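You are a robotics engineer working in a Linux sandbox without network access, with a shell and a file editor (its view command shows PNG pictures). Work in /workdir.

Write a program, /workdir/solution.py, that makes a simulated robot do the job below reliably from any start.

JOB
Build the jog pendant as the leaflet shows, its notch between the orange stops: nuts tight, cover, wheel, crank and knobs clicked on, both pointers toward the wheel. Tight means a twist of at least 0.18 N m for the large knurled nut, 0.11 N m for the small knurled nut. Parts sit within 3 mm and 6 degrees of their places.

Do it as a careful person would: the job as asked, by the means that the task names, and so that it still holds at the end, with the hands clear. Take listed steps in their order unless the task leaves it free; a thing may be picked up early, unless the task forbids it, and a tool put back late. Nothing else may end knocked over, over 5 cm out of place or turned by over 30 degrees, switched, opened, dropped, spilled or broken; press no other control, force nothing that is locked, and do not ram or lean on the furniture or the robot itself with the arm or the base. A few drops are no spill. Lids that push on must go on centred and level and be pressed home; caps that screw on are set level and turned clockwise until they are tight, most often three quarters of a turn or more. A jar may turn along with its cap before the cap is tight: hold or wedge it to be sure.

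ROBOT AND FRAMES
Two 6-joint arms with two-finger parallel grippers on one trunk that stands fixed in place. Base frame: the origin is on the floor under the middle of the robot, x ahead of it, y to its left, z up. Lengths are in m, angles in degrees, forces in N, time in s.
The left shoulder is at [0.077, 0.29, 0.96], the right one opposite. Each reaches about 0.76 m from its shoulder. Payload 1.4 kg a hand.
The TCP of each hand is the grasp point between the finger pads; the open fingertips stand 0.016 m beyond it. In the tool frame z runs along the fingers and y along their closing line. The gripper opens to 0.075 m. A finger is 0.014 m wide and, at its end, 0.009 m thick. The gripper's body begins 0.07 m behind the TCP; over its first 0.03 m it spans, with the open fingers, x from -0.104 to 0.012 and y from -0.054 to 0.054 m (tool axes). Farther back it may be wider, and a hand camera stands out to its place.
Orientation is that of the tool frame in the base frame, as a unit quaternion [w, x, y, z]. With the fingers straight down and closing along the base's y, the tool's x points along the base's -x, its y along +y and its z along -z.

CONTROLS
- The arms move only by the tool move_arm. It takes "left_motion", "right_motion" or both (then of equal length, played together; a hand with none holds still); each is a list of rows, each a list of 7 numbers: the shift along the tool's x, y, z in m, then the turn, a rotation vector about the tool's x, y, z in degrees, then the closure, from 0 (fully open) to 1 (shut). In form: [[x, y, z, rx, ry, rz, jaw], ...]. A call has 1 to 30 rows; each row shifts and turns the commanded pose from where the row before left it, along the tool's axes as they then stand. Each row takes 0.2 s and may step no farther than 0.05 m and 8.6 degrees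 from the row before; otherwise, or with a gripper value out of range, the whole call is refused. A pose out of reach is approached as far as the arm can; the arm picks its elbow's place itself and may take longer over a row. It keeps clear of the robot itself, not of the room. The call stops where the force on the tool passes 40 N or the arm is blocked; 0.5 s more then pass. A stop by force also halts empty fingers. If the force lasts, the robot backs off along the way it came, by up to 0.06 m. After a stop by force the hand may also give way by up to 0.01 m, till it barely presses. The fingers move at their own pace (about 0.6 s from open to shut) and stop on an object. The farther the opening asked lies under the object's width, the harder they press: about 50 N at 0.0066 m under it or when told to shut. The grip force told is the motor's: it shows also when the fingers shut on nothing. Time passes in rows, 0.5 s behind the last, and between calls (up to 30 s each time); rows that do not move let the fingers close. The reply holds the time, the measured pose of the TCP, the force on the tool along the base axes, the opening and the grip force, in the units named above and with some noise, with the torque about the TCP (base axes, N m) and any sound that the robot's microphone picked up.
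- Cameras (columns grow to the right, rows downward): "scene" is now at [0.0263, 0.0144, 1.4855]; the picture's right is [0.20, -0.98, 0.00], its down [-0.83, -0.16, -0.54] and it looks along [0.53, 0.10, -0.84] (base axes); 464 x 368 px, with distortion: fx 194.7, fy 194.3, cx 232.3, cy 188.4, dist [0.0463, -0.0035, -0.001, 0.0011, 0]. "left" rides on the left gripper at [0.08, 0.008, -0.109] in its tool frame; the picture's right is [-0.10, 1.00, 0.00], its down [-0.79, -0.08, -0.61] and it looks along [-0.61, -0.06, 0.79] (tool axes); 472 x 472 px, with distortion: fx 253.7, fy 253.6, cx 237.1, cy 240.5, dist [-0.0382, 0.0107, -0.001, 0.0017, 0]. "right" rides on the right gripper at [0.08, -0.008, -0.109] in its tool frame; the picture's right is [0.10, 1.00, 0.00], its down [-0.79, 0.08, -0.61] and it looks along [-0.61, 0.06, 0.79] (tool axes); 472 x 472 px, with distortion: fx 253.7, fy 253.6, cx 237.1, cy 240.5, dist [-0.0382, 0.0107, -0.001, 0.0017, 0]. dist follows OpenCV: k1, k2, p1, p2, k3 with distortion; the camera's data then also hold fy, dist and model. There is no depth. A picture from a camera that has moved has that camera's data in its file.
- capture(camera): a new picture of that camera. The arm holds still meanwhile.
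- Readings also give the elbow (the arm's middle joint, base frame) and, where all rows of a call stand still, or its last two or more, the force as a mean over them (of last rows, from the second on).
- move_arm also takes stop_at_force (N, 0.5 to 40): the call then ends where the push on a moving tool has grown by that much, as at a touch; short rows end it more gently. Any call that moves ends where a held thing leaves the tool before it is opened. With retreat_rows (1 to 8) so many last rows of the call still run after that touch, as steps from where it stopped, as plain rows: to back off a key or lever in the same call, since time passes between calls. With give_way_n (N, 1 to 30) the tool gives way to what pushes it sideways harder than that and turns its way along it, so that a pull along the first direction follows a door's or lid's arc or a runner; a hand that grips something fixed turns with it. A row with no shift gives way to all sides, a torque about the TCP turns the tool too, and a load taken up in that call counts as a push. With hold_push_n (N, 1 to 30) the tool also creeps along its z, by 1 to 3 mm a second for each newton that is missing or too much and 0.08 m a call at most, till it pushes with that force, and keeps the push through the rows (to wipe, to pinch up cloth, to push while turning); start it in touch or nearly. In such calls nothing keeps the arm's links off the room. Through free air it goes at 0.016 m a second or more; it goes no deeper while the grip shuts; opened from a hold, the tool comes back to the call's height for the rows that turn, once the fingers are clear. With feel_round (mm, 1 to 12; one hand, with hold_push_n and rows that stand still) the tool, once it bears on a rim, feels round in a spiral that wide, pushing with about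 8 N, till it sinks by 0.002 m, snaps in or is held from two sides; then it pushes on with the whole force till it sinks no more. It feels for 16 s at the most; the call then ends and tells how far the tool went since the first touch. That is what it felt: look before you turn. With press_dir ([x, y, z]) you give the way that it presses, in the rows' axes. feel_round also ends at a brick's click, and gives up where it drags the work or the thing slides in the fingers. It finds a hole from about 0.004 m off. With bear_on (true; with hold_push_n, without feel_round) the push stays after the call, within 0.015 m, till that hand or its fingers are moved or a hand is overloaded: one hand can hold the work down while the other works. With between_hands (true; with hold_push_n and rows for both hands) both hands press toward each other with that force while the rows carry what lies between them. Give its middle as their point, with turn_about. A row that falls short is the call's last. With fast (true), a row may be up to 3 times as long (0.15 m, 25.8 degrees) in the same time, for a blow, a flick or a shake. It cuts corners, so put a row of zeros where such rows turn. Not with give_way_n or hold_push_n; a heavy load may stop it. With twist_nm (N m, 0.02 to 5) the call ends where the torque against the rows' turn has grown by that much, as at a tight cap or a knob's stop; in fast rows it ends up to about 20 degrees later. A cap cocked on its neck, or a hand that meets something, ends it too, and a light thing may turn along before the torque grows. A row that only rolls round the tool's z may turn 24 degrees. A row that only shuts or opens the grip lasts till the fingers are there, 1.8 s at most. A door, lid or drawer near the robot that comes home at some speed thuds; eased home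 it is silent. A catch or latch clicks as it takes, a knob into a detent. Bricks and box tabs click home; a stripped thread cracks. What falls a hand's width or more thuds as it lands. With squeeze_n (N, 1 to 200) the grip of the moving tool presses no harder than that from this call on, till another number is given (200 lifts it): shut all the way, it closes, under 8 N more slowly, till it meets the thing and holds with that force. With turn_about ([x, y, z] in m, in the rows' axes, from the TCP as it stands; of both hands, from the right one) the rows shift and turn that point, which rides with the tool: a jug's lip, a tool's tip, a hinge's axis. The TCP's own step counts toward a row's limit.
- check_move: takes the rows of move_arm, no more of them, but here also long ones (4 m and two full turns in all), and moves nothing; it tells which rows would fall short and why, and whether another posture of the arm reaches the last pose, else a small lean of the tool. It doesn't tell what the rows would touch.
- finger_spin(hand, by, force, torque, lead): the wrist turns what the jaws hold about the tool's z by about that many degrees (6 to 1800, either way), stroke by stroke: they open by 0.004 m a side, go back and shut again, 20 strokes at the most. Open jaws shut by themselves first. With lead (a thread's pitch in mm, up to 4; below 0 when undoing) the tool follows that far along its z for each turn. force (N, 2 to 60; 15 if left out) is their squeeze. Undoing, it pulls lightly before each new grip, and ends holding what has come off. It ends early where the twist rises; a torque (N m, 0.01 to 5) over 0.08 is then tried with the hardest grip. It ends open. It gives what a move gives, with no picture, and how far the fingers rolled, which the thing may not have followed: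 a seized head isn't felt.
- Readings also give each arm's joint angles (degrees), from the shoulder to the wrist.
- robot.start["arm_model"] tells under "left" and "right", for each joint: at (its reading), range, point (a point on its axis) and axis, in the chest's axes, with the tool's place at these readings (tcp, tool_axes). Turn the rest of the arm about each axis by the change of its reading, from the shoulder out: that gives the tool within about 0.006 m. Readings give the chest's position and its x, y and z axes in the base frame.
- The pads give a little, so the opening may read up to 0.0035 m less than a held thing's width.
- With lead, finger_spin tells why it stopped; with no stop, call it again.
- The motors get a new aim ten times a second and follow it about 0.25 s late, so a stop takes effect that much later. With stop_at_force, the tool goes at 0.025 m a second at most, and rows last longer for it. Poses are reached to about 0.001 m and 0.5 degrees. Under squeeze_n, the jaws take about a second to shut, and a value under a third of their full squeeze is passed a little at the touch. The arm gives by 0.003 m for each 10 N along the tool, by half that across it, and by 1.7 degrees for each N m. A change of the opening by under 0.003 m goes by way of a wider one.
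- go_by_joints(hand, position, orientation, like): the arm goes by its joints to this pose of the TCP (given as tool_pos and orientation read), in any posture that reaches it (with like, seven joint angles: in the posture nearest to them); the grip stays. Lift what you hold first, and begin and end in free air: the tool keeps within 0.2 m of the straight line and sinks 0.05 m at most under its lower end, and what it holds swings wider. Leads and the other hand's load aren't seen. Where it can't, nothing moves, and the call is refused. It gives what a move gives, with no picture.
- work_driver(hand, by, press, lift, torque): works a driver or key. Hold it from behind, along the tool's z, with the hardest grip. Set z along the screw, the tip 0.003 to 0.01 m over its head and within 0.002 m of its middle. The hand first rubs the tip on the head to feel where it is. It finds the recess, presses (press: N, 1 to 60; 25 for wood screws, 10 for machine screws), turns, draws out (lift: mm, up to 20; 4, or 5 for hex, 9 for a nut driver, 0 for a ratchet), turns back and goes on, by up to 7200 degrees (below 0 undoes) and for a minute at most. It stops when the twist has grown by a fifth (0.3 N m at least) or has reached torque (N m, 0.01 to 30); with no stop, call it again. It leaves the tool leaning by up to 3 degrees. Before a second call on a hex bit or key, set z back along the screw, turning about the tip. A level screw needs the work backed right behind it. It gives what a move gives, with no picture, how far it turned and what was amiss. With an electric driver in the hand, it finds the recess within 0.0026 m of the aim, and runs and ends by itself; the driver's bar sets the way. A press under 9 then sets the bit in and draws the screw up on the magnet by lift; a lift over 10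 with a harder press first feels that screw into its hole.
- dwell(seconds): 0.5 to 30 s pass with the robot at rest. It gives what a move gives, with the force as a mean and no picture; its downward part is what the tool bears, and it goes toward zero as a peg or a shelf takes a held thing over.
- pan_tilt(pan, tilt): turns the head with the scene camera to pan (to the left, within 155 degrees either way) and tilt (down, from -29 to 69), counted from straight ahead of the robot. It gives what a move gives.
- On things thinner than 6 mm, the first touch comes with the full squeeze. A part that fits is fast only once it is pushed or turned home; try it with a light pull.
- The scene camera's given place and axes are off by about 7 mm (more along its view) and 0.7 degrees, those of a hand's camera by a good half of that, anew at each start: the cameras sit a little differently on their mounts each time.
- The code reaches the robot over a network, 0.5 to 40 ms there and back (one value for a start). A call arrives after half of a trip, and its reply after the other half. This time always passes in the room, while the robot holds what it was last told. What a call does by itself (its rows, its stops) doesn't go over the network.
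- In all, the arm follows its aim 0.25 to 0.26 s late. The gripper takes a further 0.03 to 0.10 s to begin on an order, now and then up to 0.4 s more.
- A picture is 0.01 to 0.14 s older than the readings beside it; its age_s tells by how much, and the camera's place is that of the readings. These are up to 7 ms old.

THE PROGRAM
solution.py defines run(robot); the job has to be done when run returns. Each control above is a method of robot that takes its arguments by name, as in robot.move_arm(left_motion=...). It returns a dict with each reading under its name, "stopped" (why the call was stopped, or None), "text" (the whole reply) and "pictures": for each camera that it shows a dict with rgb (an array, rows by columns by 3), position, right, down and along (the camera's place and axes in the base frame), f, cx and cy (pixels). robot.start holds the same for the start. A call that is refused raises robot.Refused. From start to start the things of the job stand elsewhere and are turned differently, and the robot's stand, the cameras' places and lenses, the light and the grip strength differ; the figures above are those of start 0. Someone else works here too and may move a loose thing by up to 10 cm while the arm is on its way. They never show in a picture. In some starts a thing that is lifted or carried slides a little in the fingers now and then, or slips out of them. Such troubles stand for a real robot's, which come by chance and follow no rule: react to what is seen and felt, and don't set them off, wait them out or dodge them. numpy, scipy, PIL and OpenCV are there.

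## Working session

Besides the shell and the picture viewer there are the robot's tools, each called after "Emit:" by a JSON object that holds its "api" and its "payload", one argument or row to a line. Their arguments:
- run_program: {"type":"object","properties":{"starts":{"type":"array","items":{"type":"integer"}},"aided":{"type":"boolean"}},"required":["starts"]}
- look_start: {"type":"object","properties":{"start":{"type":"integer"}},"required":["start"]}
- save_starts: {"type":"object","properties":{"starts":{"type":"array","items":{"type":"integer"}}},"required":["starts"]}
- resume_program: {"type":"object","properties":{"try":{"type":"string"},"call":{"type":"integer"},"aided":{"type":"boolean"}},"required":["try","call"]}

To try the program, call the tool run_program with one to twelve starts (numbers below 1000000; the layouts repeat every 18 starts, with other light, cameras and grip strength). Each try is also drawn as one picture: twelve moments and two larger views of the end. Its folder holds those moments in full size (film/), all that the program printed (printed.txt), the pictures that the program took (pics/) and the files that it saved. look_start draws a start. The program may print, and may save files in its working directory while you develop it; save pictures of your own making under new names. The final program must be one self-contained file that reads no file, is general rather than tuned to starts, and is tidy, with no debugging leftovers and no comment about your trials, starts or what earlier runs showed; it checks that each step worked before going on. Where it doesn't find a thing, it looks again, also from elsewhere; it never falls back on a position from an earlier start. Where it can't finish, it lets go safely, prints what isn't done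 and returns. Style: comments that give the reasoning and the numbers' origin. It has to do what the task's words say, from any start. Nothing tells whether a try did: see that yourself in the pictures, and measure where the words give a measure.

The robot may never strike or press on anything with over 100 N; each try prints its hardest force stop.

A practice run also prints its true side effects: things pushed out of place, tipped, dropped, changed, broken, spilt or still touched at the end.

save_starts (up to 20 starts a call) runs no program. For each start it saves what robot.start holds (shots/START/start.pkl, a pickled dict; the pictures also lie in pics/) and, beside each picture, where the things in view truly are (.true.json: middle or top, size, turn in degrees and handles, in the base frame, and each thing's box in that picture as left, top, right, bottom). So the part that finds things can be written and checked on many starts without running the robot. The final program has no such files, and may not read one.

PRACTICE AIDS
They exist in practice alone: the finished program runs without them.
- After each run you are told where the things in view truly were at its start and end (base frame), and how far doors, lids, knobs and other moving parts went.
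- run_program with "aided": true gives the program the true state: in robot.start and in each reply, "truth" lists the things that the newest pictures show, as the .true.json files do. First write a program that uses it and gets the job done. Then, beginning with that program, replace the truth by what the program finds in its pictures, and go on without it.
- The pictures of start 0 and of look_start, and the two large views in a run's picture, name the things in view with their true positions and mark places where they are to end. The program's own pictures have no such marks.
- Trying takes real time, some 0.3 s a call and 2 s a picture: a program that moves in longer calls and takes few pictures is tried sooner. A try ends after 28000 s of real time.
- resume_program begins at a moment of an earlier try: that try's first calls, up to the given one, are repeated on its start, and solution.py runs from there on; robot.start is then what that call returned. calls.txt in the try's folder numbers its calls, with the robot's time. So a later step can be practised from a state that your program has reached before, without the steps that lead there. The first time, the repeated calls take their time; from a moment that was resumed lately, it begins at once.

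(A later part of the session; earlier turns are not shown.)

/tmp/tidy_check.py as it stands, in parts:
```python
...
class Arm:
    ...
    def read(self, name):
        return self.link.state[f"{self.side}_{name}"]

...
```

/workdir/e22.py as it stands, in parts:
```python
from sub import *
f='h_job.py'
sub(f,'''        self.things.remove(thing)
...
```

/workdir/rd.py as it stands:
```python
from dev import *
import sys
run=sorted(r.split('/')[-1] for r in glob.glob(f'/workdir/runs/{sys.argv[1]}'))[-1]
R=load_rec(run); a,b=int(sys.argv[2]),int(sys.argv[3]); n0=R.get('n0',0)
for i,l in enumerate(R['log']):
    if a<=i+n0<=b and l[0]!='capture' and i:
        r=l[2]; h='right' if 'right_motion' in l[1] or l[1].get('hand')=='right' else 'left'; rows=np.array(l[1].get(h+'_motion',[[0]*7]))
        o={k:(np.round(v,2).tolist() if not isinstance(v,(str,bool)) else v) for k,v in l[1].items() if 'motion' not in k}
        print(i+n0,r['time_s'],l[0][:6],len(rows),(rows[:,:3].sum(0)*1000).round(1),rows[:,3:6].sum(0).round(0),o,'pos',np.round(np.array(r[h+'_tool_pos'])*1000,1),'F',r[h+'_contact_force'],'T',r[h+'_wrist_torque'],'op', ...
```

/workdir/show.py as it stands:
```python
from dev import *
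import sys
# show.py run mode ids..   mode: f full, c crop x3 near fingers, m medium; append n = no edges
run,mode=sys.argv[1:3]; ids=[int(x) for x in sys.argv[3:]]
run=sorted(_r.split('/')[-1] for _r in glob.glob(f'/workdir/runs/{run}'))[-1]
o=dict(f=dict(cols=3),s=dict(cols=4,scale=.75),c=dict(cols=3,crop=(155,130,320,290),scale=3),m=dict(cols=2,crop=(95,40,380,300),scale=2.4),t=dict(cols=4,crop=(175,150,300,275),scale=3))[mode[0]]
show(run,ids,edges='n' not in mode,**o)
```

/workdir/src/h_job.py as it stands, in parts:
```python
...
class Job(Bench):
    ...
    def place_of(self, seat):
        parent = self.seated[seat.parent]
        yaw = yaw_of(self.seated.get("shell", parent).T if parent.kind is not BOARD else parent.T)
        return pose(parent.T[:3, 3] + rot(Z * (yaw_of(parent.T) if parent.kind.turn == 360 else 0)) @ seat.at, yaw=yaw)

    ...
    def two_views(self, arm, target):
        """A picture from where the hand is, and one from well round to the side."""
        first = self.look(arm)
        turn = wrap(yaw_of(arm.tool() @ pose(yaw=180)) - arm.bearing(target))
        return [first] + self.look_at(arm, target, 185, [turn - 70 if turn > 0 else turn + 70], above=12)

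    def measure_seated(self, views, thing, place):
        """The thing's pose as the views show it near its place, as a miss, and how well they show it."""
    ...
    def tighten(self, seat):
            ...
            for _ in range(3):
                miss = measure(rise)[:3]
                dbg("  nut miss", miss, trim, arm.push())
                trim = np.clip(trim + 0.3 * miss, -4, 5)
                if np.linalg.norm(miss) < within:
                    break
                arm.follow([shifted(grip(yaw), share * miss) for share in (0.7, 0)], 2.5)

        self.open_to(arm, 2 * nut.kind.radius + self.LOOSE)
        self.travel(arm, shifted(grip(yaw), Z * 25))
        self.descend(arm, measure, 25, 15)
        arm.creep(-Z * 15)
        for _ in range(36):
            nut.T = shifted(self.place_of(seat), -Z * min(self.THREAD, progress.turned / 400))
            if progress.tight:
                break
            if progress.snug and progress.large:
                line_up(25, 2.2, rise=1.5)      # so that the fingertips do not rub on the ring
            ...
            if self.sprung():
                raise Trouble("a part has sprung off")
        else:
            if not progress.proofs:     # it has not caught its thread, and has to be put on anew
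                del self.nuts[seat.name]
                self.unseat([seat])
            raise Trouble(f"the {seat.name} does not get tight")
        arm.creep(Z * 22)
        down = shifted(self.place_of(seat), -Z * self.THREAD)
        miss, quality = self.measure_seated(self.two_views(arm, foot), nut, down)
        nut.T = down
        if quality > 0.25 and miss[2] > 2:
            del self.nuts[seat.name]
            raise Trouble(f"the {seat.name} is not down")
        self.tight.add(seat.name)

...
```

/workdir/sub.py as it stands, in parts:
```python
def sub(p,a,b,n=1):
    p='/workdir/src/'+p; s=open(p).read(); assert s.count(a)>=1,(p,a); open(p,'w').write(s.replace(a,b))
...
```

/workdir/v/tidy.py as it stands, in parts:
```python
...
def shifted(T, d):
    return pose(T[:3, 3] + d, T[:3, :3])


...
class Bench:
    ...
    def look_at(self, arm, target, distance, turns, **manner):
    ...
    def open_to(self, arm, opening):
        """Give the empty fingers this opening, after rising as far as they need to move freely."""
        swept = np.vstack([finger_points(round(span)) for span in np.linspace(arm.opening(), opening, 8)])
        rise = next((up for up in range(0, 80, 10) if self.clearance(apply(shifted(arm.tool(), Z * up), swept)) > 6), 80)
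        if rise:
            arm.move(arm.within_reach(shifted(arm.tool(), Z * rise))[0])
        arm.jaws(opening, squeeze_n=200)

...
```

```bash
cd /workdir && python3 rd.py 038_start49 758 772 | cut -c1-260; sed -n 1084,1102p runs/038_start49/log.txt | cut -c1-200; python3 show.py 038_start49 cn 250 271 304 314 336 345
```

```text
758 1146.1 move_a 10 [ 1.6  5.9 -1.4] [21.  1. 77.] {'twist_nm': 0.17} pos [381.7  21.5 805.4] F [-1.7, 2.4, 0.2] T [-0.03, 0.01, 0.11] op 0.022 
759 1147.8 move_a 1 [0. 0. 0.] [0. 0. 0.] {'squeeze_n': 200} pos [380.5  21.  806.1] F [-1.1, 0.7, 1.3] T [0.03, 0.02, 0.04] op 0.0361 
760 1149.6 move_a 6 [-1.7 -5.1  1.5] [-21.  -0. -77.] {'fast': True} pos [386.8  16.  805. ] F [-3.8, 5.5, 1.3] T [-0.01, -0.02, -0.07] op 0.0361 
762 1152.0 move_a 1 [0. 0. 0.] [0. 0. 0.] {'squeeze_n': 15} pos [384.6  16.1 804.5] F [-2.4, 1.7, 0.9] T [0.0, 0.01, -0.01] op 0.022 
763 1155.7 move_a 10 [ 0.8  6.7 -1.2] [20.  1. 77.] {'twist_nm': 0.17} pos [384.   21.4 805.5] F [-2.9, 1.7, 1.6] T [0.0, 0.05, 0.05] op 0.0221 
764 1157.4 move_a 1 [0. 0. 0.] [0. 0. 0.] {'squeeze_n': 200} pos [384.1  20.1 805.3] F [3.6, -1.0, 2.6] T [0.07, 0.06, -0.04] op 0.0357 
765 1159.2 move_a 6 [-1.7 -5.1  1.5] [-21.  -0. -77.] {'fast': True} pos [373.9  18.2 804.2] F [1.1, -0.3, 1.2] T [-0.04, 0.1, -0.13] op 0.0363 
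767 1162.1 move_a 9 [-3.5 -3.2  0.4] [-0. -1.  0.] {} pos [387.2  14.2 805.9] F [5.4, -5.0, 0.5] T [0.09, -0.01, 0.03] op 0.0361 
769 1163.9 move_a 4 [-0.5  1.3 -0.1] [ 0. -0.  0.] {} pos [384.8  12.7 804.5] F [-4.0, 4.1, 0.8] T [-0.04, 0.0, 0.0] op 0.0357 
771 1166.2 move_a 1 [0. 0. 0.] [0. 0. 0.] {'squeeze_n': 15} pos [383.8  15.5 805.4] F [0.4, 0.0, 3.1] T [0.06, 0.05, -0.03] op 0.022 
772 1171.1 move_a 10 [-0.4  6.2 -1.4] [21.  0. 77.] {'twist_nm': 0.17} pos [382.4  23.9 804.7] F [-5.8, 4.0, 1.4] T [-0.11, -0.04, 0.09] op 0.022 
 758 1146s stroke 15 80.00 twist 0.11 [-1.7 2.4 0.2] 22.00 False 
 761 1150s look left off=[1.3 -0.1 0.4 0.5 -0.2 0.0] q=0.48 n=1326
 761 1150s look  #281
 761 1150s   nut miss [-3.0 1.5 0.9] [-0.5 -0.9 0.3] 1.30
 763 1156s stroke 15 80.00 twist 0.05 [-2.9 1.7 1.6] 22.10 False 
 765 1159s   >> move_arm heard: pop
 766 1159s look left off=[-0.0 -0.0 0.0 0.0 -0.0 -0.0] q=0.40 n=1321
 766 1159s look  #282
 766 1159s   nut miss [11.3 0.0 1.0] [-1.4 -0.4 0.6] 1.20
 767 1162s   >> move_arm heard: snap
 768 1162s look left off=[-0.0 -0.0 0.0 0.0 -0.0 0.0] q=0.38 n=1336
 768 1162s look  #283
 768 1162s   nut miss [-1.8 4.4 0.4] [2.0 -0.4 0.9] 0.50
 770 1164s look left off=[-0.0 -0.0 0.0 0.0 0.0 -0.0] q=0.39 n=1341
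 770 1164s look  #284
 770 1164s   nut miss [0.7 4.2 1.2] [1.4 0.9 1.0] 0.80
 772 1171s stroke 15 80.00 twist 0.09 [-5.8 4.0 1.4] 22.00 False 
 775 1174s look left off=[-0.0 -0.0 0.0 -0.0 0.0 -0.0] q=0.41 n=1335
 775 1174s look  #285
```

View /workdir/v/a.png

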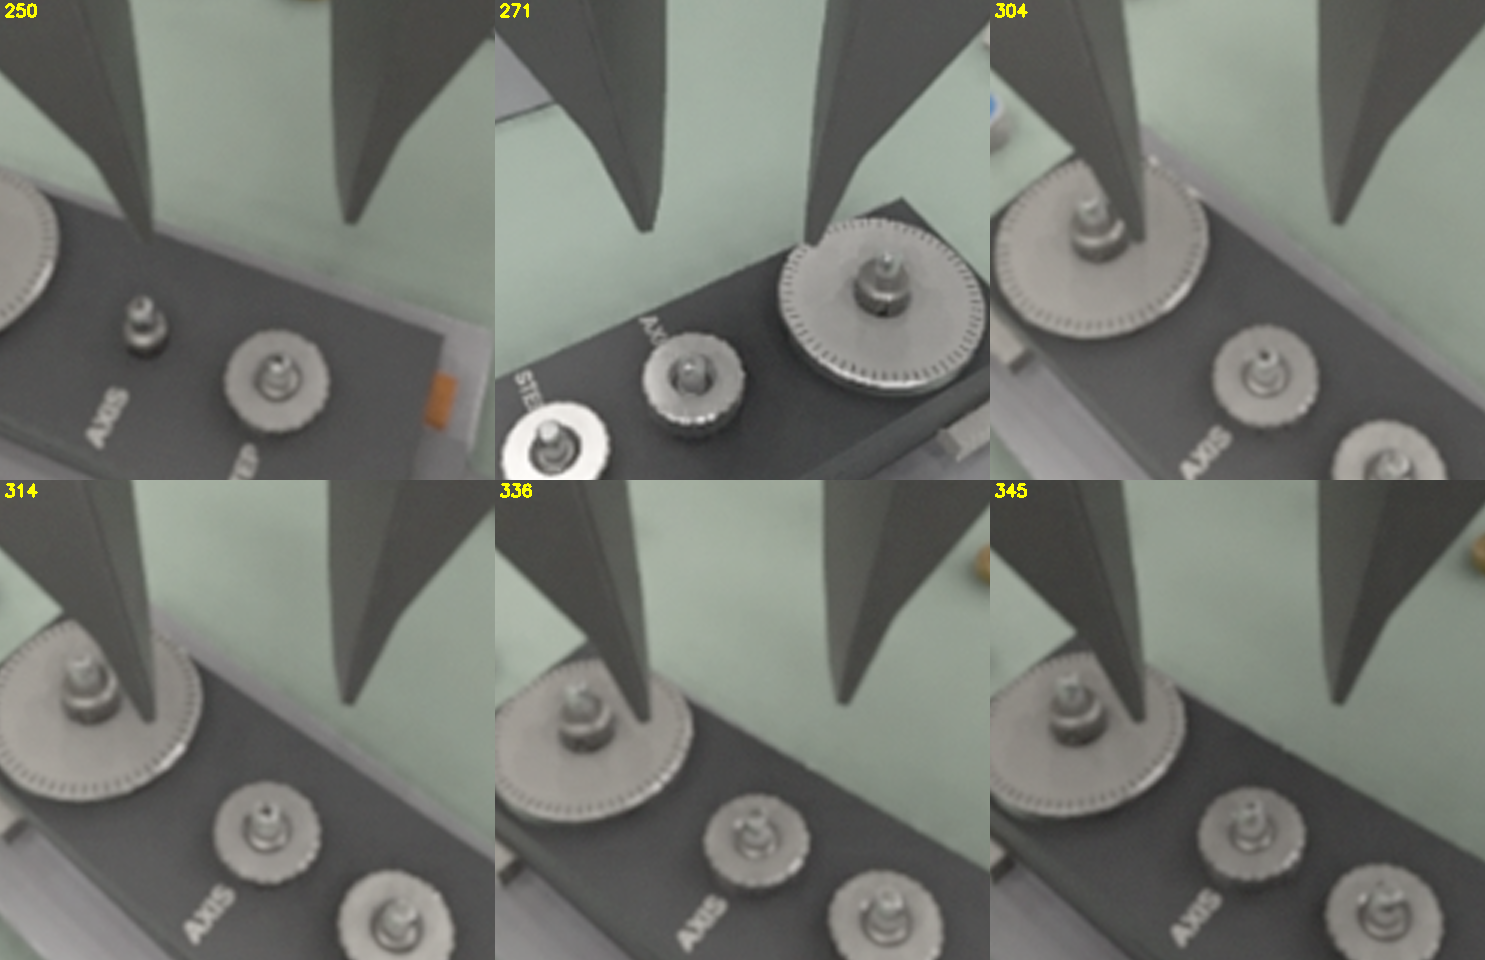

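```bash
cd /workdir && grep -n -i -E "rest" runs/038_start50/log.txt | head -10 | cut -c1-220; grep -n -i -E "block" runs/038_start51/log.txt | head -10 | cut -c1-220; for s in 64 65 48 50; do echo $s; grep -E "heard: (pop|thud|crack)|TROUBLE" runs/038_start$s/log.txt | cut -c1-160; done; grep -E ">>" runs/038_start51/log.txt | grep -v "torque grew" | cut -c1-160; python3 rd.py 038_start51 703 710 | cut -c1-260
```

```text
74:  69   94s   candidate board rest 0.44 [18.4 225.6 9.4]
105:  69   94s found cover 0.64  ring 0.63 witch 0.63 board 0.63 shell 0.62 witch 0.62 coder 0.60 knob 0.60 wheel 0.58 block 0.57 knob 0.53 l nut 0.53 g peg 0.53 crank 0.52 l nut 0.51 gland 0.45  rest 0.44 | missing larg
75:  69   93s   candidate crank block 0.35 [-54.9 227.3 7.0]
78:  69   93s   candidate crank block 0.31 [-48.8 -303.6 7.2]
84:  69   93s   candidate crank block 0.25 [1.0 231.1 7.8]
95:  69   93s   candidate crank block 0.18 [-66.2 -207.7 5.9]
108:  69   93s found  ring 0.72 wheel 0.67 e nut 0.63 cover 0.63 knob 0.62 knob 0.62 crank 0.60 g peg 0.59 witch 0.58 board 0.57 shell 0.56 witch 0.54 coder 0.53 gland 0.52 l nut 0.50 l nut 0.50  rest 0.42 | missing cran
1916:1523 2451s   candidate crank block 0.22 [-160.4 28.2 6.8]
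1917:1523 2451s   candidate crank block 0.15 [-160.4 61.2 6.9]
1918:1523 2451s found knob 0.66 | missing crank block
64
  54   75s TROUBLE the right arm was stopped: out of reach
1349 2209s TROUBLE the knob is no longer where it was
65
 335  509s TROUBLE the fingers are not round the encoder
 363  548s TROUBLE the left arm was stopped: stopped in row 6 (left hand): the held thing left the tool; the commanded pose is now the measured one
48
50
 174  283s TROUBLE the rotary switch is no longer where it was
 250  383s   >> move_arm left hand out of reach, approached as far as the arm can: row 3 (row 3: joint 4 at its end (1 is at the shoulder); short by 0.005 m and
 557  859s   >> move_arm heard: snap
 708 1110s   >> move_arm heard: pop
 725 1139s   >> move_arm heard: snap
1281 2083s   >> move_arm heard: pop
1310 2125s   >> move_arm heard: snap
1460 2346s   >> move_arm heard: snap
1614 2577s   >> move_arm heard: snap
1701 2708s   >> move_arm heard: snap
1741 2771s   >> move_arm heard: snap
703 1099.8 move_a 1 [0. 0. 0.] [0. 0. 0.] {'squeeze_n': 200} pos [450.7  20.2 807.6] F [2.8, -0.8, 0.8] T [0.0, -0.04, 0.02] op 0.0362 
704 1101.6 move_a 6 [-0.6 -5.2  1. ] [-21.  -0. -77.] {'fast': True} pos [449.9  17.9 807.9] F [-1.6, 3.8, 1.3] T [0.0, 0.0, 0.01] op 0.0362 
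706 1103.8 move_a 1 [0. 0. 0.] [0. 0. 0.] {'squeeze_n': 15} pos [448.9  16.3 807.7] F [1.9, -1.1, 2.0] T [0.04, -0.05, -0.03] op 0.0223 
707 1108.7 move_a 10 [-0.4  5.  -0.1] [20. -0. 77.] {'twist_nm': 0.17} pos [448.9  24.7 807.4] F [5.1, -2.7, 1.2] T [-0.01, 0.07, 0.03] op 0.0224 
708 1109.7 move_a 1 [0. 0. 0.] [0. 0. 0.] {'squeeze_n': 200} pos [449.   23.4 807.1] F [-0.5, 0.9, 0.9] T [0.06, 0.03, 0.01] op 0.036 
709 1110.4 move_a 1 [0. 0. 0.] [0. 0. 0.] {'squeeze_n': 200} pos [450.8  23.8 807.2] F [2.1, -0.4, 1.4] T [0.03, 0.05, 0.02] op 0.0438 
710 1112.0 move_a 1 [0. 0. 0.] [0. 0. 0.] {'squeeze_n': 200} pos [ 225.3 -342.5  943.9] F [-3.4, -1.0, -0.1] T [0.0, 0.05, 0.02] op 0.0364 
```

```bash
cd /workdir && cat src/f_bench.py
```

```text
# ---------------------------------------------------------------------------
# The bench: what lies where, and moving over it.
# ---------------------------------------------------------------------------

EXTENT = (-220, -500), (350, 500)       # the part of the bench, round the cradle, that the arms can reach


class Bench:
    def __init__(self, robot):
        self.link = Link(robot)
        self.arms = [Arm(self.link, side) for side in ("left", "right")]
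        self.cradle = Thing(CRADLE, pose())
        self.cradle.fixed = True
        self.things = [self.cradle]
        self.room = None        # a map of the distance from what is known to be free of walls and the leaflet
        self.mat = None         # the points of a grid at which the mat showed
        self.edges = None       # its lowest and highest x and y
        self.last_goal = None   # the arm that moved last, and where to
        self.shunned = []       # such pairs that led to trouble, each with a cost

    def bodies(self, *but):
        return [thing.body for thing in self.things if thing not in but]

    def loose(self, kind):
        return [thing for thing in self.things if thing.kind.part is kind and not thing.fixed]

    def missing(self):
        return [kind for kind in LOOSE_KINDS
                for _ in range(kind.count - sum(thing.kind.part is kind for thing in self.things))]

    # --- Looking

    def look(self, arm):
        """A picture, with its camera's pose tied to the cradle where enough of that shows."""
        arm.drift = pose()
        view, tool, covariance = arm.view(), arm.tool(), arm.uncertainty()
        if arm.held:
            arm.held.T = tool @ arm.hold
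        fixed = [thing for thing in self.things if thing.fixed]
        bodies, doubt = self.bodies(*fixed), np.sqrt(np.trace(covariance[:3, :3]))
        if len(view.edges([thing.body for thing in fixed], bodies)[0]) > 50:
            fit = locate([view], CRADLE.shape, [pose()], np.linalg.inv(covariance), 2 * doubt + 2, bodies, mean=pose(),
                         search=10 if len(arm.sightings) < 6 else 5, riders=[thing.body for thing in fixed[1:]])
            if fit.quality > 0.44:
                view.anchored = True
                if not arm.held and all(np.abs(q - arm.joints()).max() > 8 for q, _, _ in arm.sightings):
                    arm.learn(inv(tool) @ fit.T, fit.information)
                view.cam = inv(fit.T) @ view.cam
                arm.drift = inv(fit.T) @ tool @ inv(arm.tool())
            dbg("look", arm.side, fit=fit, off=gap(view.cam @ inv(arm.mount), tool), quiet=True)
        dbg("look ", view=view, quiet=True)
        if arm.held:
            arm.held.T = arm.tool() @ arm.hold
        return view

    def vantage(self, arm, target, distance, turn=0.0, above=18.0, slant=0.0):
        """A pose from which the camera sees the target that many degrees above the fingers, or None.

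        The hand leans by slant. As far as reach and room demand it, it leans otherwise, turns less, or keeps off
        the side of the bench.
        """
        sight = rot(Y * above) @ unit(Z * TIP - arm.mount[:3, 3])
        options = itertools.product((0, 10, 20, 30, 40), (1, 0.5, 0), (0, 30, 60, 90))
        for lean, share, aside in sorted(options, key=lambda option: abs(option[0] - slant) / 12 - 2 * option[1] + option[2] / 25):
            R = hand_pose(Z, arm.bearing(target) + share * turn, lean)[:3, :3]
            tool = pose(target - Y * aside * np.sign(target[1]) - R @ (distance * sight + arm.mount[:3, 3]), R)
            if self.overshoot(tool, arm.opening()) < 0 and self.misgivings(arm, tool) < 5 and \
                    self.clearance(self.hand(arm, tool)) > 15 and arm.solve(tool, bend=42) is not None:
                return tool
        return None

    def look_at(self, arm, target, distance, turns, **manner):
        views, last = [], None
        for turn in turns:
            tool = self.vantage(arm, target, distance, turn, **manner)
            if tool is not None and (last is None or np.linalg.norm(gap(tool, last)) > 10):
                self.travel(arm, tool)
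                views.append(self.look(arm))
                last = tool
        return views

    def find_cradle(self):
        """Make the cradle the origin. The hands start a good 0.2 m over the bench, and the head looks at it."""
        head = told_camera(self.link.state["pictures"]["scene"])
        for arm in self.arms:
            start = arm.tool()
            aim = apply(head, Z * (start[2, 3] - 220 - head[2, 3]) / head[2, 2])
            for x, y in ((-150, 0), (-60, 0), (-270, 0), (-200, 130), (-200, -130)):
                lookouts = [hand_pose((aim[0] + x - 2 * lean, aim[1] + y, start[2, 3]), 0, lean) for lean in (0, 15, 30)]
                for lookout in [T for T in lookouts if arm.solve(T) is not None][:1]:
                    self.clear_way(arm)
                    arm.move(lookout)
                    fit = find_cradle(arm.view())
                    dbg("cradle", fit.quality, fit.T[:3, 3], tilt_of(fit.T))
                    if fit.quality > 0.4:
                        seen = inv(arm.tool()) @ fit.T
                        for each in self.arms:
                            each.base = inv(pose(fit.T[:3, 3], yaw=yaw_of(fit.T)))
                        arm.learn(seen, fit.information)
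                        return
        raise Trouble("the cradle was not found")

    def calibrate(self, arm):
        """Learn the arm's errors from views of the cradle, and return these."""
        views, outward = [], 1 if arm.side == "left" else -1
        for x, distance, turn in ((0, 330, 0), (-20, 270, 0), (20, 260, -45), (0, 250, 45), (-30, 230, 90), (50, 230, 0)):
            tool = self.vantage(arm, X * x, distance, outward * turn)
            if tool is None:
                continue
            self.travel(arm, tool)
            if not views:
                arm.measure_mount()
            if not arm.sightings:
                fit = find_cradle(arm.view())
                if fit.quality < 0.4:
                    continue
                arm.learn(inv(arm.tool()) @ fit.T, fit.information)
            views.append(self.look(arm))
        if len(arm.sightings) < 3:
            arm.forget()
            raise Trouble(f"the {arm.side} hand's camera did not get a good sight of the cradle")
        return views

    def note_mat(self, views):
        """Where the mat shows, the bench is free of walls and the leaflet; so is the floor between it and the robot."""
        plan = Plan(views, *EXTENT)
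        region, (x, y) = plan.mat_region(), np.moveaxis(plan.grid, -1, 0)
        self.mat = plan.grid[::6, ::6][region[::6, ::6]]
        self.edges = plan.grid[region].min(axis=0), plan.grid[region].max(axis=0)
        free = np.maximum.accumulate(region[::-1])[::-1]
        free |= (x < x[region].min()) & (y < self.arms[0].shoulder[1] + 90)
        self.room = cv2.distanceTransform(np.uint8(~free), cv2.DIST_L2, 5) * Plan.CELL

    def outside(self, points):
        """How far the points lie outside the free room, seen from above."""
        cells = np.clip((points[..., :2] - EXTENT[0]) / Plan.CELL, 0, np.array(self.room.shape) - 1).astype(int)
        return self.room[cells[..., 0], cells[..., 1]]

    def survey(self, shift=(0, 0), turn=0.0, floors=(0,)):
        """Look over the whole mat, each arm over its own side, and take stock."""
        views = []
        for arm, side in zip(self.arms, (1, -1)):
            if len(arm.sightings) < 3:
                views += self.calibrate(arm)
                self.note_mat(views)
            for x, y in ((150, 60), (-30, 90), (-30, 210), (150, 190), (140, 310), (-30, 320)):
                views += self.look_at(arm, vec(x + shift[0], side * y + shift[1], 0), 260, [turn - side * 15])
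                if y > 150:
                    self.note_mat(views)
        self.take_stock(views, *EXTENT, floors)

    def take_stock(self, views, low, high, floors=(0,)):
        """Forget the things that the views show to be gone, and add the missing ones that they show."""
        for thing in [thing for thing in self.things if not thing.fixed and not any(a.held is thing for a in self.arms)]:
            bodies = self.bodies(thing)
            good = best_views(views, thing.kind, thing.T, bodies, 2, least=0.6)
            if good and not locate(good, thing.kind.shape, [thing.T], PROPPED, 6, bodies).plausible:
                dbg("gone", thing.kind.name, thing.middle)
                self.things.remove(thing)
        if self.missing() and views:
            plan = Plan(views, low, high)
            # Things may overhang the mat's edge, but those on the leaflet beyond it are only drawings.
            plan.region = (self.outside(plan.grid) < 25) & (plan.grid[..., 0] > self.edges[0][0] - 30)
            found = identify(plan, self.missing(), self.things, floors)
            self.things += found
            dbg("found", *[f"{t.kind.name[-5:]} {t.quality:.2f}" for t in found], "| missing", *[k.name for k in self.missing()])

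    # --- Keeping clear

    def hand(self, arm, tool):
        """Points on the gripper and on what it holds, were the tool there."""
        points = hand_points(arm.opening())
        if arm.held:
            points = np.vstack([points, apply(arm.hold, arm.held.kind.skin)])
        return apply(tool, points)

    def clearance(self, points, *but):
        """How far the points stay from the things, up to 30 mm."""
        least, low = 30.0, points[points[:, 2] < 130]
        for thing in self.things:
            if thing not in but and not any(arm.held is thing for arm in self.arms):
                local = (low - thing.T[:3, 3]) @ thing.T[:3, :3]
                local = local[((local > thing.kind.shape.low - least) & (local < thing.kind.shape.high + least)).all(axis=1)]
                if len(local):
                    least = min(least, thing.kind.shape.distance(local).min())
        return least

    def overshoot(self, tool, opening):
        """How far the hand and wrist would stand out of the room they are allowed."""
        if self.room is None:
            return -1.0
        points = apply(tool, np.vstack([BULK, finger_points(round(opening))]))
        # The leaflet leans back; but the tray of the machine to the right, which is 125 mm higher than
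        # the bench, begins 56 mm from the mat, and the machine itself rises behind its far part.
        allowed = np.minimum(15 + 0.25 * points[:, 2], 60)
        right = points[:, 1] < self.edges[0][1]
        allowed[right] = np.where((points[right, 2] > 165) & (points[right, 0] < 50), 200, 37)
        # The wall is 65 mm left of the mat, and the wrist's motors stand out by 85 mm toward it.
        wall = max(points[:, 1].max(), apply(tool, WRIST)[1] + 80) - (self.edges[1][1] + 45)
        return max((self.outside(points) - allowed).max(), wall)

    def misgivings(self, arm, tool):
        """The cost of working where, and as, this arm has met trouble before."""
        return sum(cost for other, T, cost in self.shunned if other is arm and
                   np.linalg.norm(gap(T, tool)[:2]) < 20 + cost and np.linalg.norm(gap(T, tool)[3:]) < 8 + cost / 2)

    def clear_way(self, arm):
        """Park the other arm, high up before its shoulder."""
        for other in self.arms:
            if other is not arm:
                self.park(other)

    def park(self, arm):
        other_side = 0 if arm.side == "left" else -40
        rest = arm.base @ hand_pose(arm.pivots[0] + arm.errors[6:] + (170, other_side, 30))
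        if np.linalg.norm(arm.tool()[:3, 3] - rest[:3, 3]) > 40:
            if arm.sightings:
                self.travel(arm, rest, alone=False)
            else:
                arm.move(rest)

    def open_to(self, arm, opening):
        """Give the empty fingers this opening, after rising as far as they need to move freely."""
        swept = np.vstack([finger_points(round(span)) for span in np.linspace(arm.opening(), opening, 8)])
        rise = next((up for up in range(0, 80, 10) if self.clearance(apply(shifted(arm.tool(), Z * up), swept)) > 6), 80)
        if rise:
            arm.move(arm.within_reach(shifted(arm.tool(), Z * rise))[0])
        arm.jaws(opening, squeeze_n=200)

    def raised(self, arm, tool, level, inward):
        """The pose lifted till hand and load are at that level and drawn off the bench's sides, with its joint angles."""
        sideways = np.clip(tool[1, 3], inward - 360, 360 - inward) - tool[1, 3] if inward else 0
        up, bend = max(0.0, level - self.hand(arm, tool)[:, 2].min()), min(44, arm.within_reach(tool)[1][2] - 1)
        return arm.within_reach(shifted(tool, vec(0, sideways, up)), bend=bend)

    def travel(self, arm, goal, alone=True):
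        """Up, over and down to the goal, no higher than needed: what slips out then falls least."""
        if alone:
            self.clear_way(arm)
        start, options, self.last_goal = arm.tool(), [], (arm, goal)
        limit = max(0, *[self.overshoot(T, arm.opening()) for T in (start, goal)]) + 5
        for level, inward in itertools.product((20, 35, 50, 70, 90, 120, 175), (0, 110)):
            try:
                ends, q = zip(*[self.raised(arm, T, level, inward) for T in (start, goal)])
                above = [self.raised(arm, T, level, 0)[0] for T in (start, goal)]
            except Trouble:
                continue
            way = [pose(ends[0][:3, 3] + t * (ends[1] - ends[0])[:3, 3], arm.model(q[0] + t * (q[1] - q[0]))[0][:3, :3])
                   for t in np.linspace(0, 1, int(np.linalg.norm(gap(*ends)) / 12) + 2)]
            way += [nudged(a, gap(b, a) * t) for a, b in zip(above, ends) for t in (0, 0.25, 0.5, 0.75) if inward]
            fault = max(max(12 - self.clearance(self.hand(arm, T)), self.overshoot(T, arm.opening()) - limit) for T in way)
            options.append((fault, [above[0], *ends, above[1], goal]))
            if fault < 0:
                break
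        if not options:
            raise Trouble(f"the {arm.side} arm finds no way to {np.round(goal[:3, 3])}")
        stops = min(options, key=lambda option: option[0])[1]
        for last, T in zip([start] + stops, stops):
            if np.linalg.norm(gap(T, last)) > 1:
                arm.move(T, pace=28.0 if arm.held else 40.0)
```

```bash
cd /workdir && cat > e24.py <<'E'
from sub import *
sub('h_job.py','''        down = shifted(self.place_of(seat), -Z * self.THREAD)
        miss, quality = self.measure_seated(self.two_views(arm, foot), nut, down)
        nut.T = down
        if quality > 0.25 and miss[2] > 2:
            del self.nuts[seat.name]
''','''        if stands_high(self.two_views(arm, foot)) and stands_high(self.look_at(arm, foot, 215, (-45, 0, 45))):
            del self.nuts[seat.name]
''')
sub('h_job.py','''        self.open_to(arm, 2 * nut.kind.radius + self.LOOSE)
''','''        def stands_high(views):
            """Whether the views show more than two of the thread's three turns still to go."""
            down = shifted(self.place_of(seat), -Z * self.THREAD)
            miss, quality = self.measure_seated(views, nut, down)
            nut.T = down
            return quality > 0.25 and miss[2] > 2

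        self.open_to(arm, 2 * nut.kind.radius + self.LOOSE)
''')
E
python3 e24.py && cat tidy.py && python3 tidy.py solution.py && python3 undef.py solution.py | grep -v "unused local"; python3 -m py_compile solution.py; grep -n -E "dbg|checkpoint|BENCH|open\(|pickle|truth|tr\(self" solution.py; sed -n 1,45p solution.py
```

```text
# src -> tidy single file (argument: output path)
import ast,glob,sys,re
text=open('src/0_head.py').read()+''.join(open(f).read() for f in sorted(glob.glob('src/[a-y]*_*.py')))
lines=text.split('\n'); drop=set()
for n in ast.walk(ast.parse(text)):
    if isinstance(n,ast.Expr) and isinstance(n.value,ast.Call) and getattr(n.value.func,'id','') in('dbg','checkpoint'):
        drop|=set(range(n.lineno-1,n.end_lineno))
out='\n'.join(l for i,l in enumerate(lines) if i not in drop and not l.endswith('# dbg'))
compile(out,'x','exec'); assert not re.search(r'\b(dbg|checkpoint|BENCH|tr)\b',out)
open(sys.argv[1],'w').write(out); print(len(out.split('\n')),'lines; longest',max(map(len,out.split('\n'))))
2799 lines; longest 132
unused globals ['_', 'finger_shape', 'run']
unused methods []
unread attrs set()
1232:            reply = getattr(self.robot, name)(**arguments)
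"""Builds the jog pendant as the leaflet shows.

The arms' readings are off by degrees, so everything is measured with the hand cameras against the cradle, whose
frame is used throughout: the origin on the bench under its middle, x from the orange stops toward the wheel, z up.
Things are found by their colours and placed by fitting their outlines, whose sizes were measured from close-ups.
Each part is picked, steered into its seat by pictures, and checked there by sight or by its click; a step that goes
wrong is begun anew from what the cameras then show.
"""

import contextlib
import copy
import dataclasses
import functools
import itertools

import cv2
import numpy as np
from scipy.optimize import least_squares
from scipy.spatial import ConvexHull, cKDTree
from scipy.spatial.transform import Rotation
from scipy.special import ndtr

cv2.setNumThreads(1)

# ---------------------------------------------------------------------------
# Poses. Lengths are in mm and angles in degrees; a pose is a 4 x 4 matrix.
# ---------------------------------------------------------------------------

X, Y, Z = np.eye(3)


def vec(*values):
    return np.array(values, float)


def grid(xs, ys, zs):
    return np.array(list(itertools.product(xs, ys, zs)), float)


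def unit(v):
    return v / np.linalg.norm(v, axis=-1, keepdims=True)


def cross(a, b):
    return a[..., [1, 2, 0]] * b[..., [2, 0, 1]] - a[..., [2, 0, 1]] * b[..., [1, 2, 0]]
```

```bash
cd /workdir && python3 - <<'E'
import tokenize,io
src=open('/tmp/tidy_check.py').read()
end=src.index('# The bench: what lies where')
n=src[:end].count('\n')
for t in tokenize.generate_tokens(io.StringIO(src).readline):
    if t.start[0]<n and t.start[0]>30 and (t.type==tokenize.COMMENT and '-----' not in t.string or t.type==tokenize.STRING and t.string.startswith('"""') and '\n' in t.string):
        print(t.start[0],' '.join(t.string.split()))
E
```

```text
53 # near half a turn, where the short formula loses the axis
112 # Shapes: the edges a camera can see of a thing, and the solids that hide them.
116 # spacing of the points along an edge, 3 to 4 px at the fingertips
120 # cones, whose outline depends on the view
124 # whether it looks the same at any turn about z
192 # a little is left out, so that no edge hides itself
252 # The things on the bench. Each has its origin under its middle and x toward the pendant's wheel end.
253 # The sizes were measured from close-up pictures, to about 0.2 mm; edges are drawn where their bevels
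254 # make them appear.
257 # the three axes, from the shell's middle
259 # on top of a knob
303 # the seats' rims slope inward
319 # solder pads
400 # drawn thrice: it alone tells where the knob points
444 """A kind of thing. turn: the smallest turn about z after which it looks the same (0 if round). grips: each the place of the fingertips, the width between them, the yaws of the tool that suit, and a cost. """
453 # below the bevels
460 # what it is when it stands upright, and what it may be after a fall
461 # see Toppled
465 """A part that has fallen over by tilt toward x, as a kind of its own that stands on the origin. centre: the height on the part's axis that comes to lie over the origin. slack: by how much a roll back toward upright may fall short, so that the part surely goes the rest by itself. paints: in the part's own frame. The first is on what is now its top. """
481 # the cost of a grip that only serves to get a thing out of a corner
493 # by one wall
500 # askew, by its corners
518 # The slacks are about half of the angle from which the part still falls back on its foot.
522 # on its side, and on its rim and the tip of its shaft
529 # a nut looks the same either way up, so this is only found out on its thread
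538 # Pictures, and fitting shapes to their edges.
541 # Ranges of log brightness, greenness and warmth against the mat's, which takes out light and colour cast.
566 # 1.2 grey levels a pixel is grain
584 # (shape, pose in the camera's frame), the two fingers first
586 # whether cam comes from the cradle in this very picture
625 # The fingers are a known grey, which tells roughly how the mat must look; then the mat tells it itself.
640 # this close, the hand shades what lies between the fingers
665 # The gripper is grown a little, since an edge next to its outline is blurred into that.
699 # the step runs another way
714 # the support, less what the colours and other things say against it
715 # how far the pictures had to be shifted to agree
724 """Move the rigid group of (shape, pose in the group) from T until its edges lie on the pictures'. Each edge point is drawn to the steps near it, within a range that shrinks from reach to a pixel. The prior (an information matrix) ties the pose to mean, which is T unless given. The pose is that in the first view; the others may shift by their slack. """
753 # Neighbouring points err together, so each counts for 2 px rather than its own 0.4.
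772 # Finding things by colour and outline.
852 # The stops' middle lies 71 mm from the cradle's and 20 mm up; they spread by 30 mm across.
857 # seen from afar, a flat thing also fits tipped over
870 # where proposals are made
892 # Near views from straight above count most: less is hidden in them.
945 # part of the assembly
970 # a thing that stands on the mat
971 # a thing that lies on another
1003 """The Thing of this kind that the views show near the guess: on the mat, or else propped up. A thorough look tries more poses, and takes the bodies for all that the thing could be propped on. """
1010 # they may disagree
1017 # A large thing may hide its prop, and the ring often does.
1040 # What seems to lie a little inside its support is nearer to the camera than it looks.
1075 # A real thing has some mat round it, unlike its drawing on the leaflet or a patch of a larger thing.
1077 # the toppled kinds have fewer colours to tell them by
1086 # At first all parts stand upright; what is sought later may have fallen.
1092 # it is a stray, which may lie anyhow
1112 # the lens blurs by 1.1 px
1149 # The arms.
1152 # fingers straight down, closing along the base's y
1154 # the fingertips touch 1.3 mm beyond the 16 mm of their outline
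1199 # To the touch a finger is bulkier than it looks: a stack of blocks, each given by its end, back and thickness.
1208 # where the last two joints' axes meet, by the arm's model
1211 # What has to stay off the walls besides the fingers: the gripper's body, the camera and the wrist.
1214 # What may meet things on the bench besides the fingers. The camera's housing is not told, so it is taken large.
1228 # how often a part was heard to click on, and to spring off
1247 """One arm, commanded in true poses of the cradle's frame. The readings are off by several degrees, which is modelled as an offset for each joint and a shift of the arm's foot. Both are fitted to pictures that show the cradle. """
1253 # the third of the seven readings is a dummy
1254 # The first joint and the foot also take up the error in the first guess of the cradle's pose.
1256 # what no such model explains
1267 # the robot's frame in the cradle's
1268 # what the newest picture adds to the model, good near where it was taken
1270 # the joint angles of the pose last asked for, from which rows count
1271 # the opening last asked for
1272 # the thing in the fingers, and its pose in the tool's frame
1273 # the width it was gripped at; None once it has slipped out
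1274 # the least bend of the elbow
1320 # A nearly straight elbow sags and answers badly; one bent by 150 degrees brings the hand against the body.
1393 # The straighter the arm, the more its joints' friction passes for a force on the tool.
1405 # if that is refused, the last command stands
1421 # The fingers stand 45 mm off the wrist's axis, so a turn on the spot can take the wrist out of reach.
```

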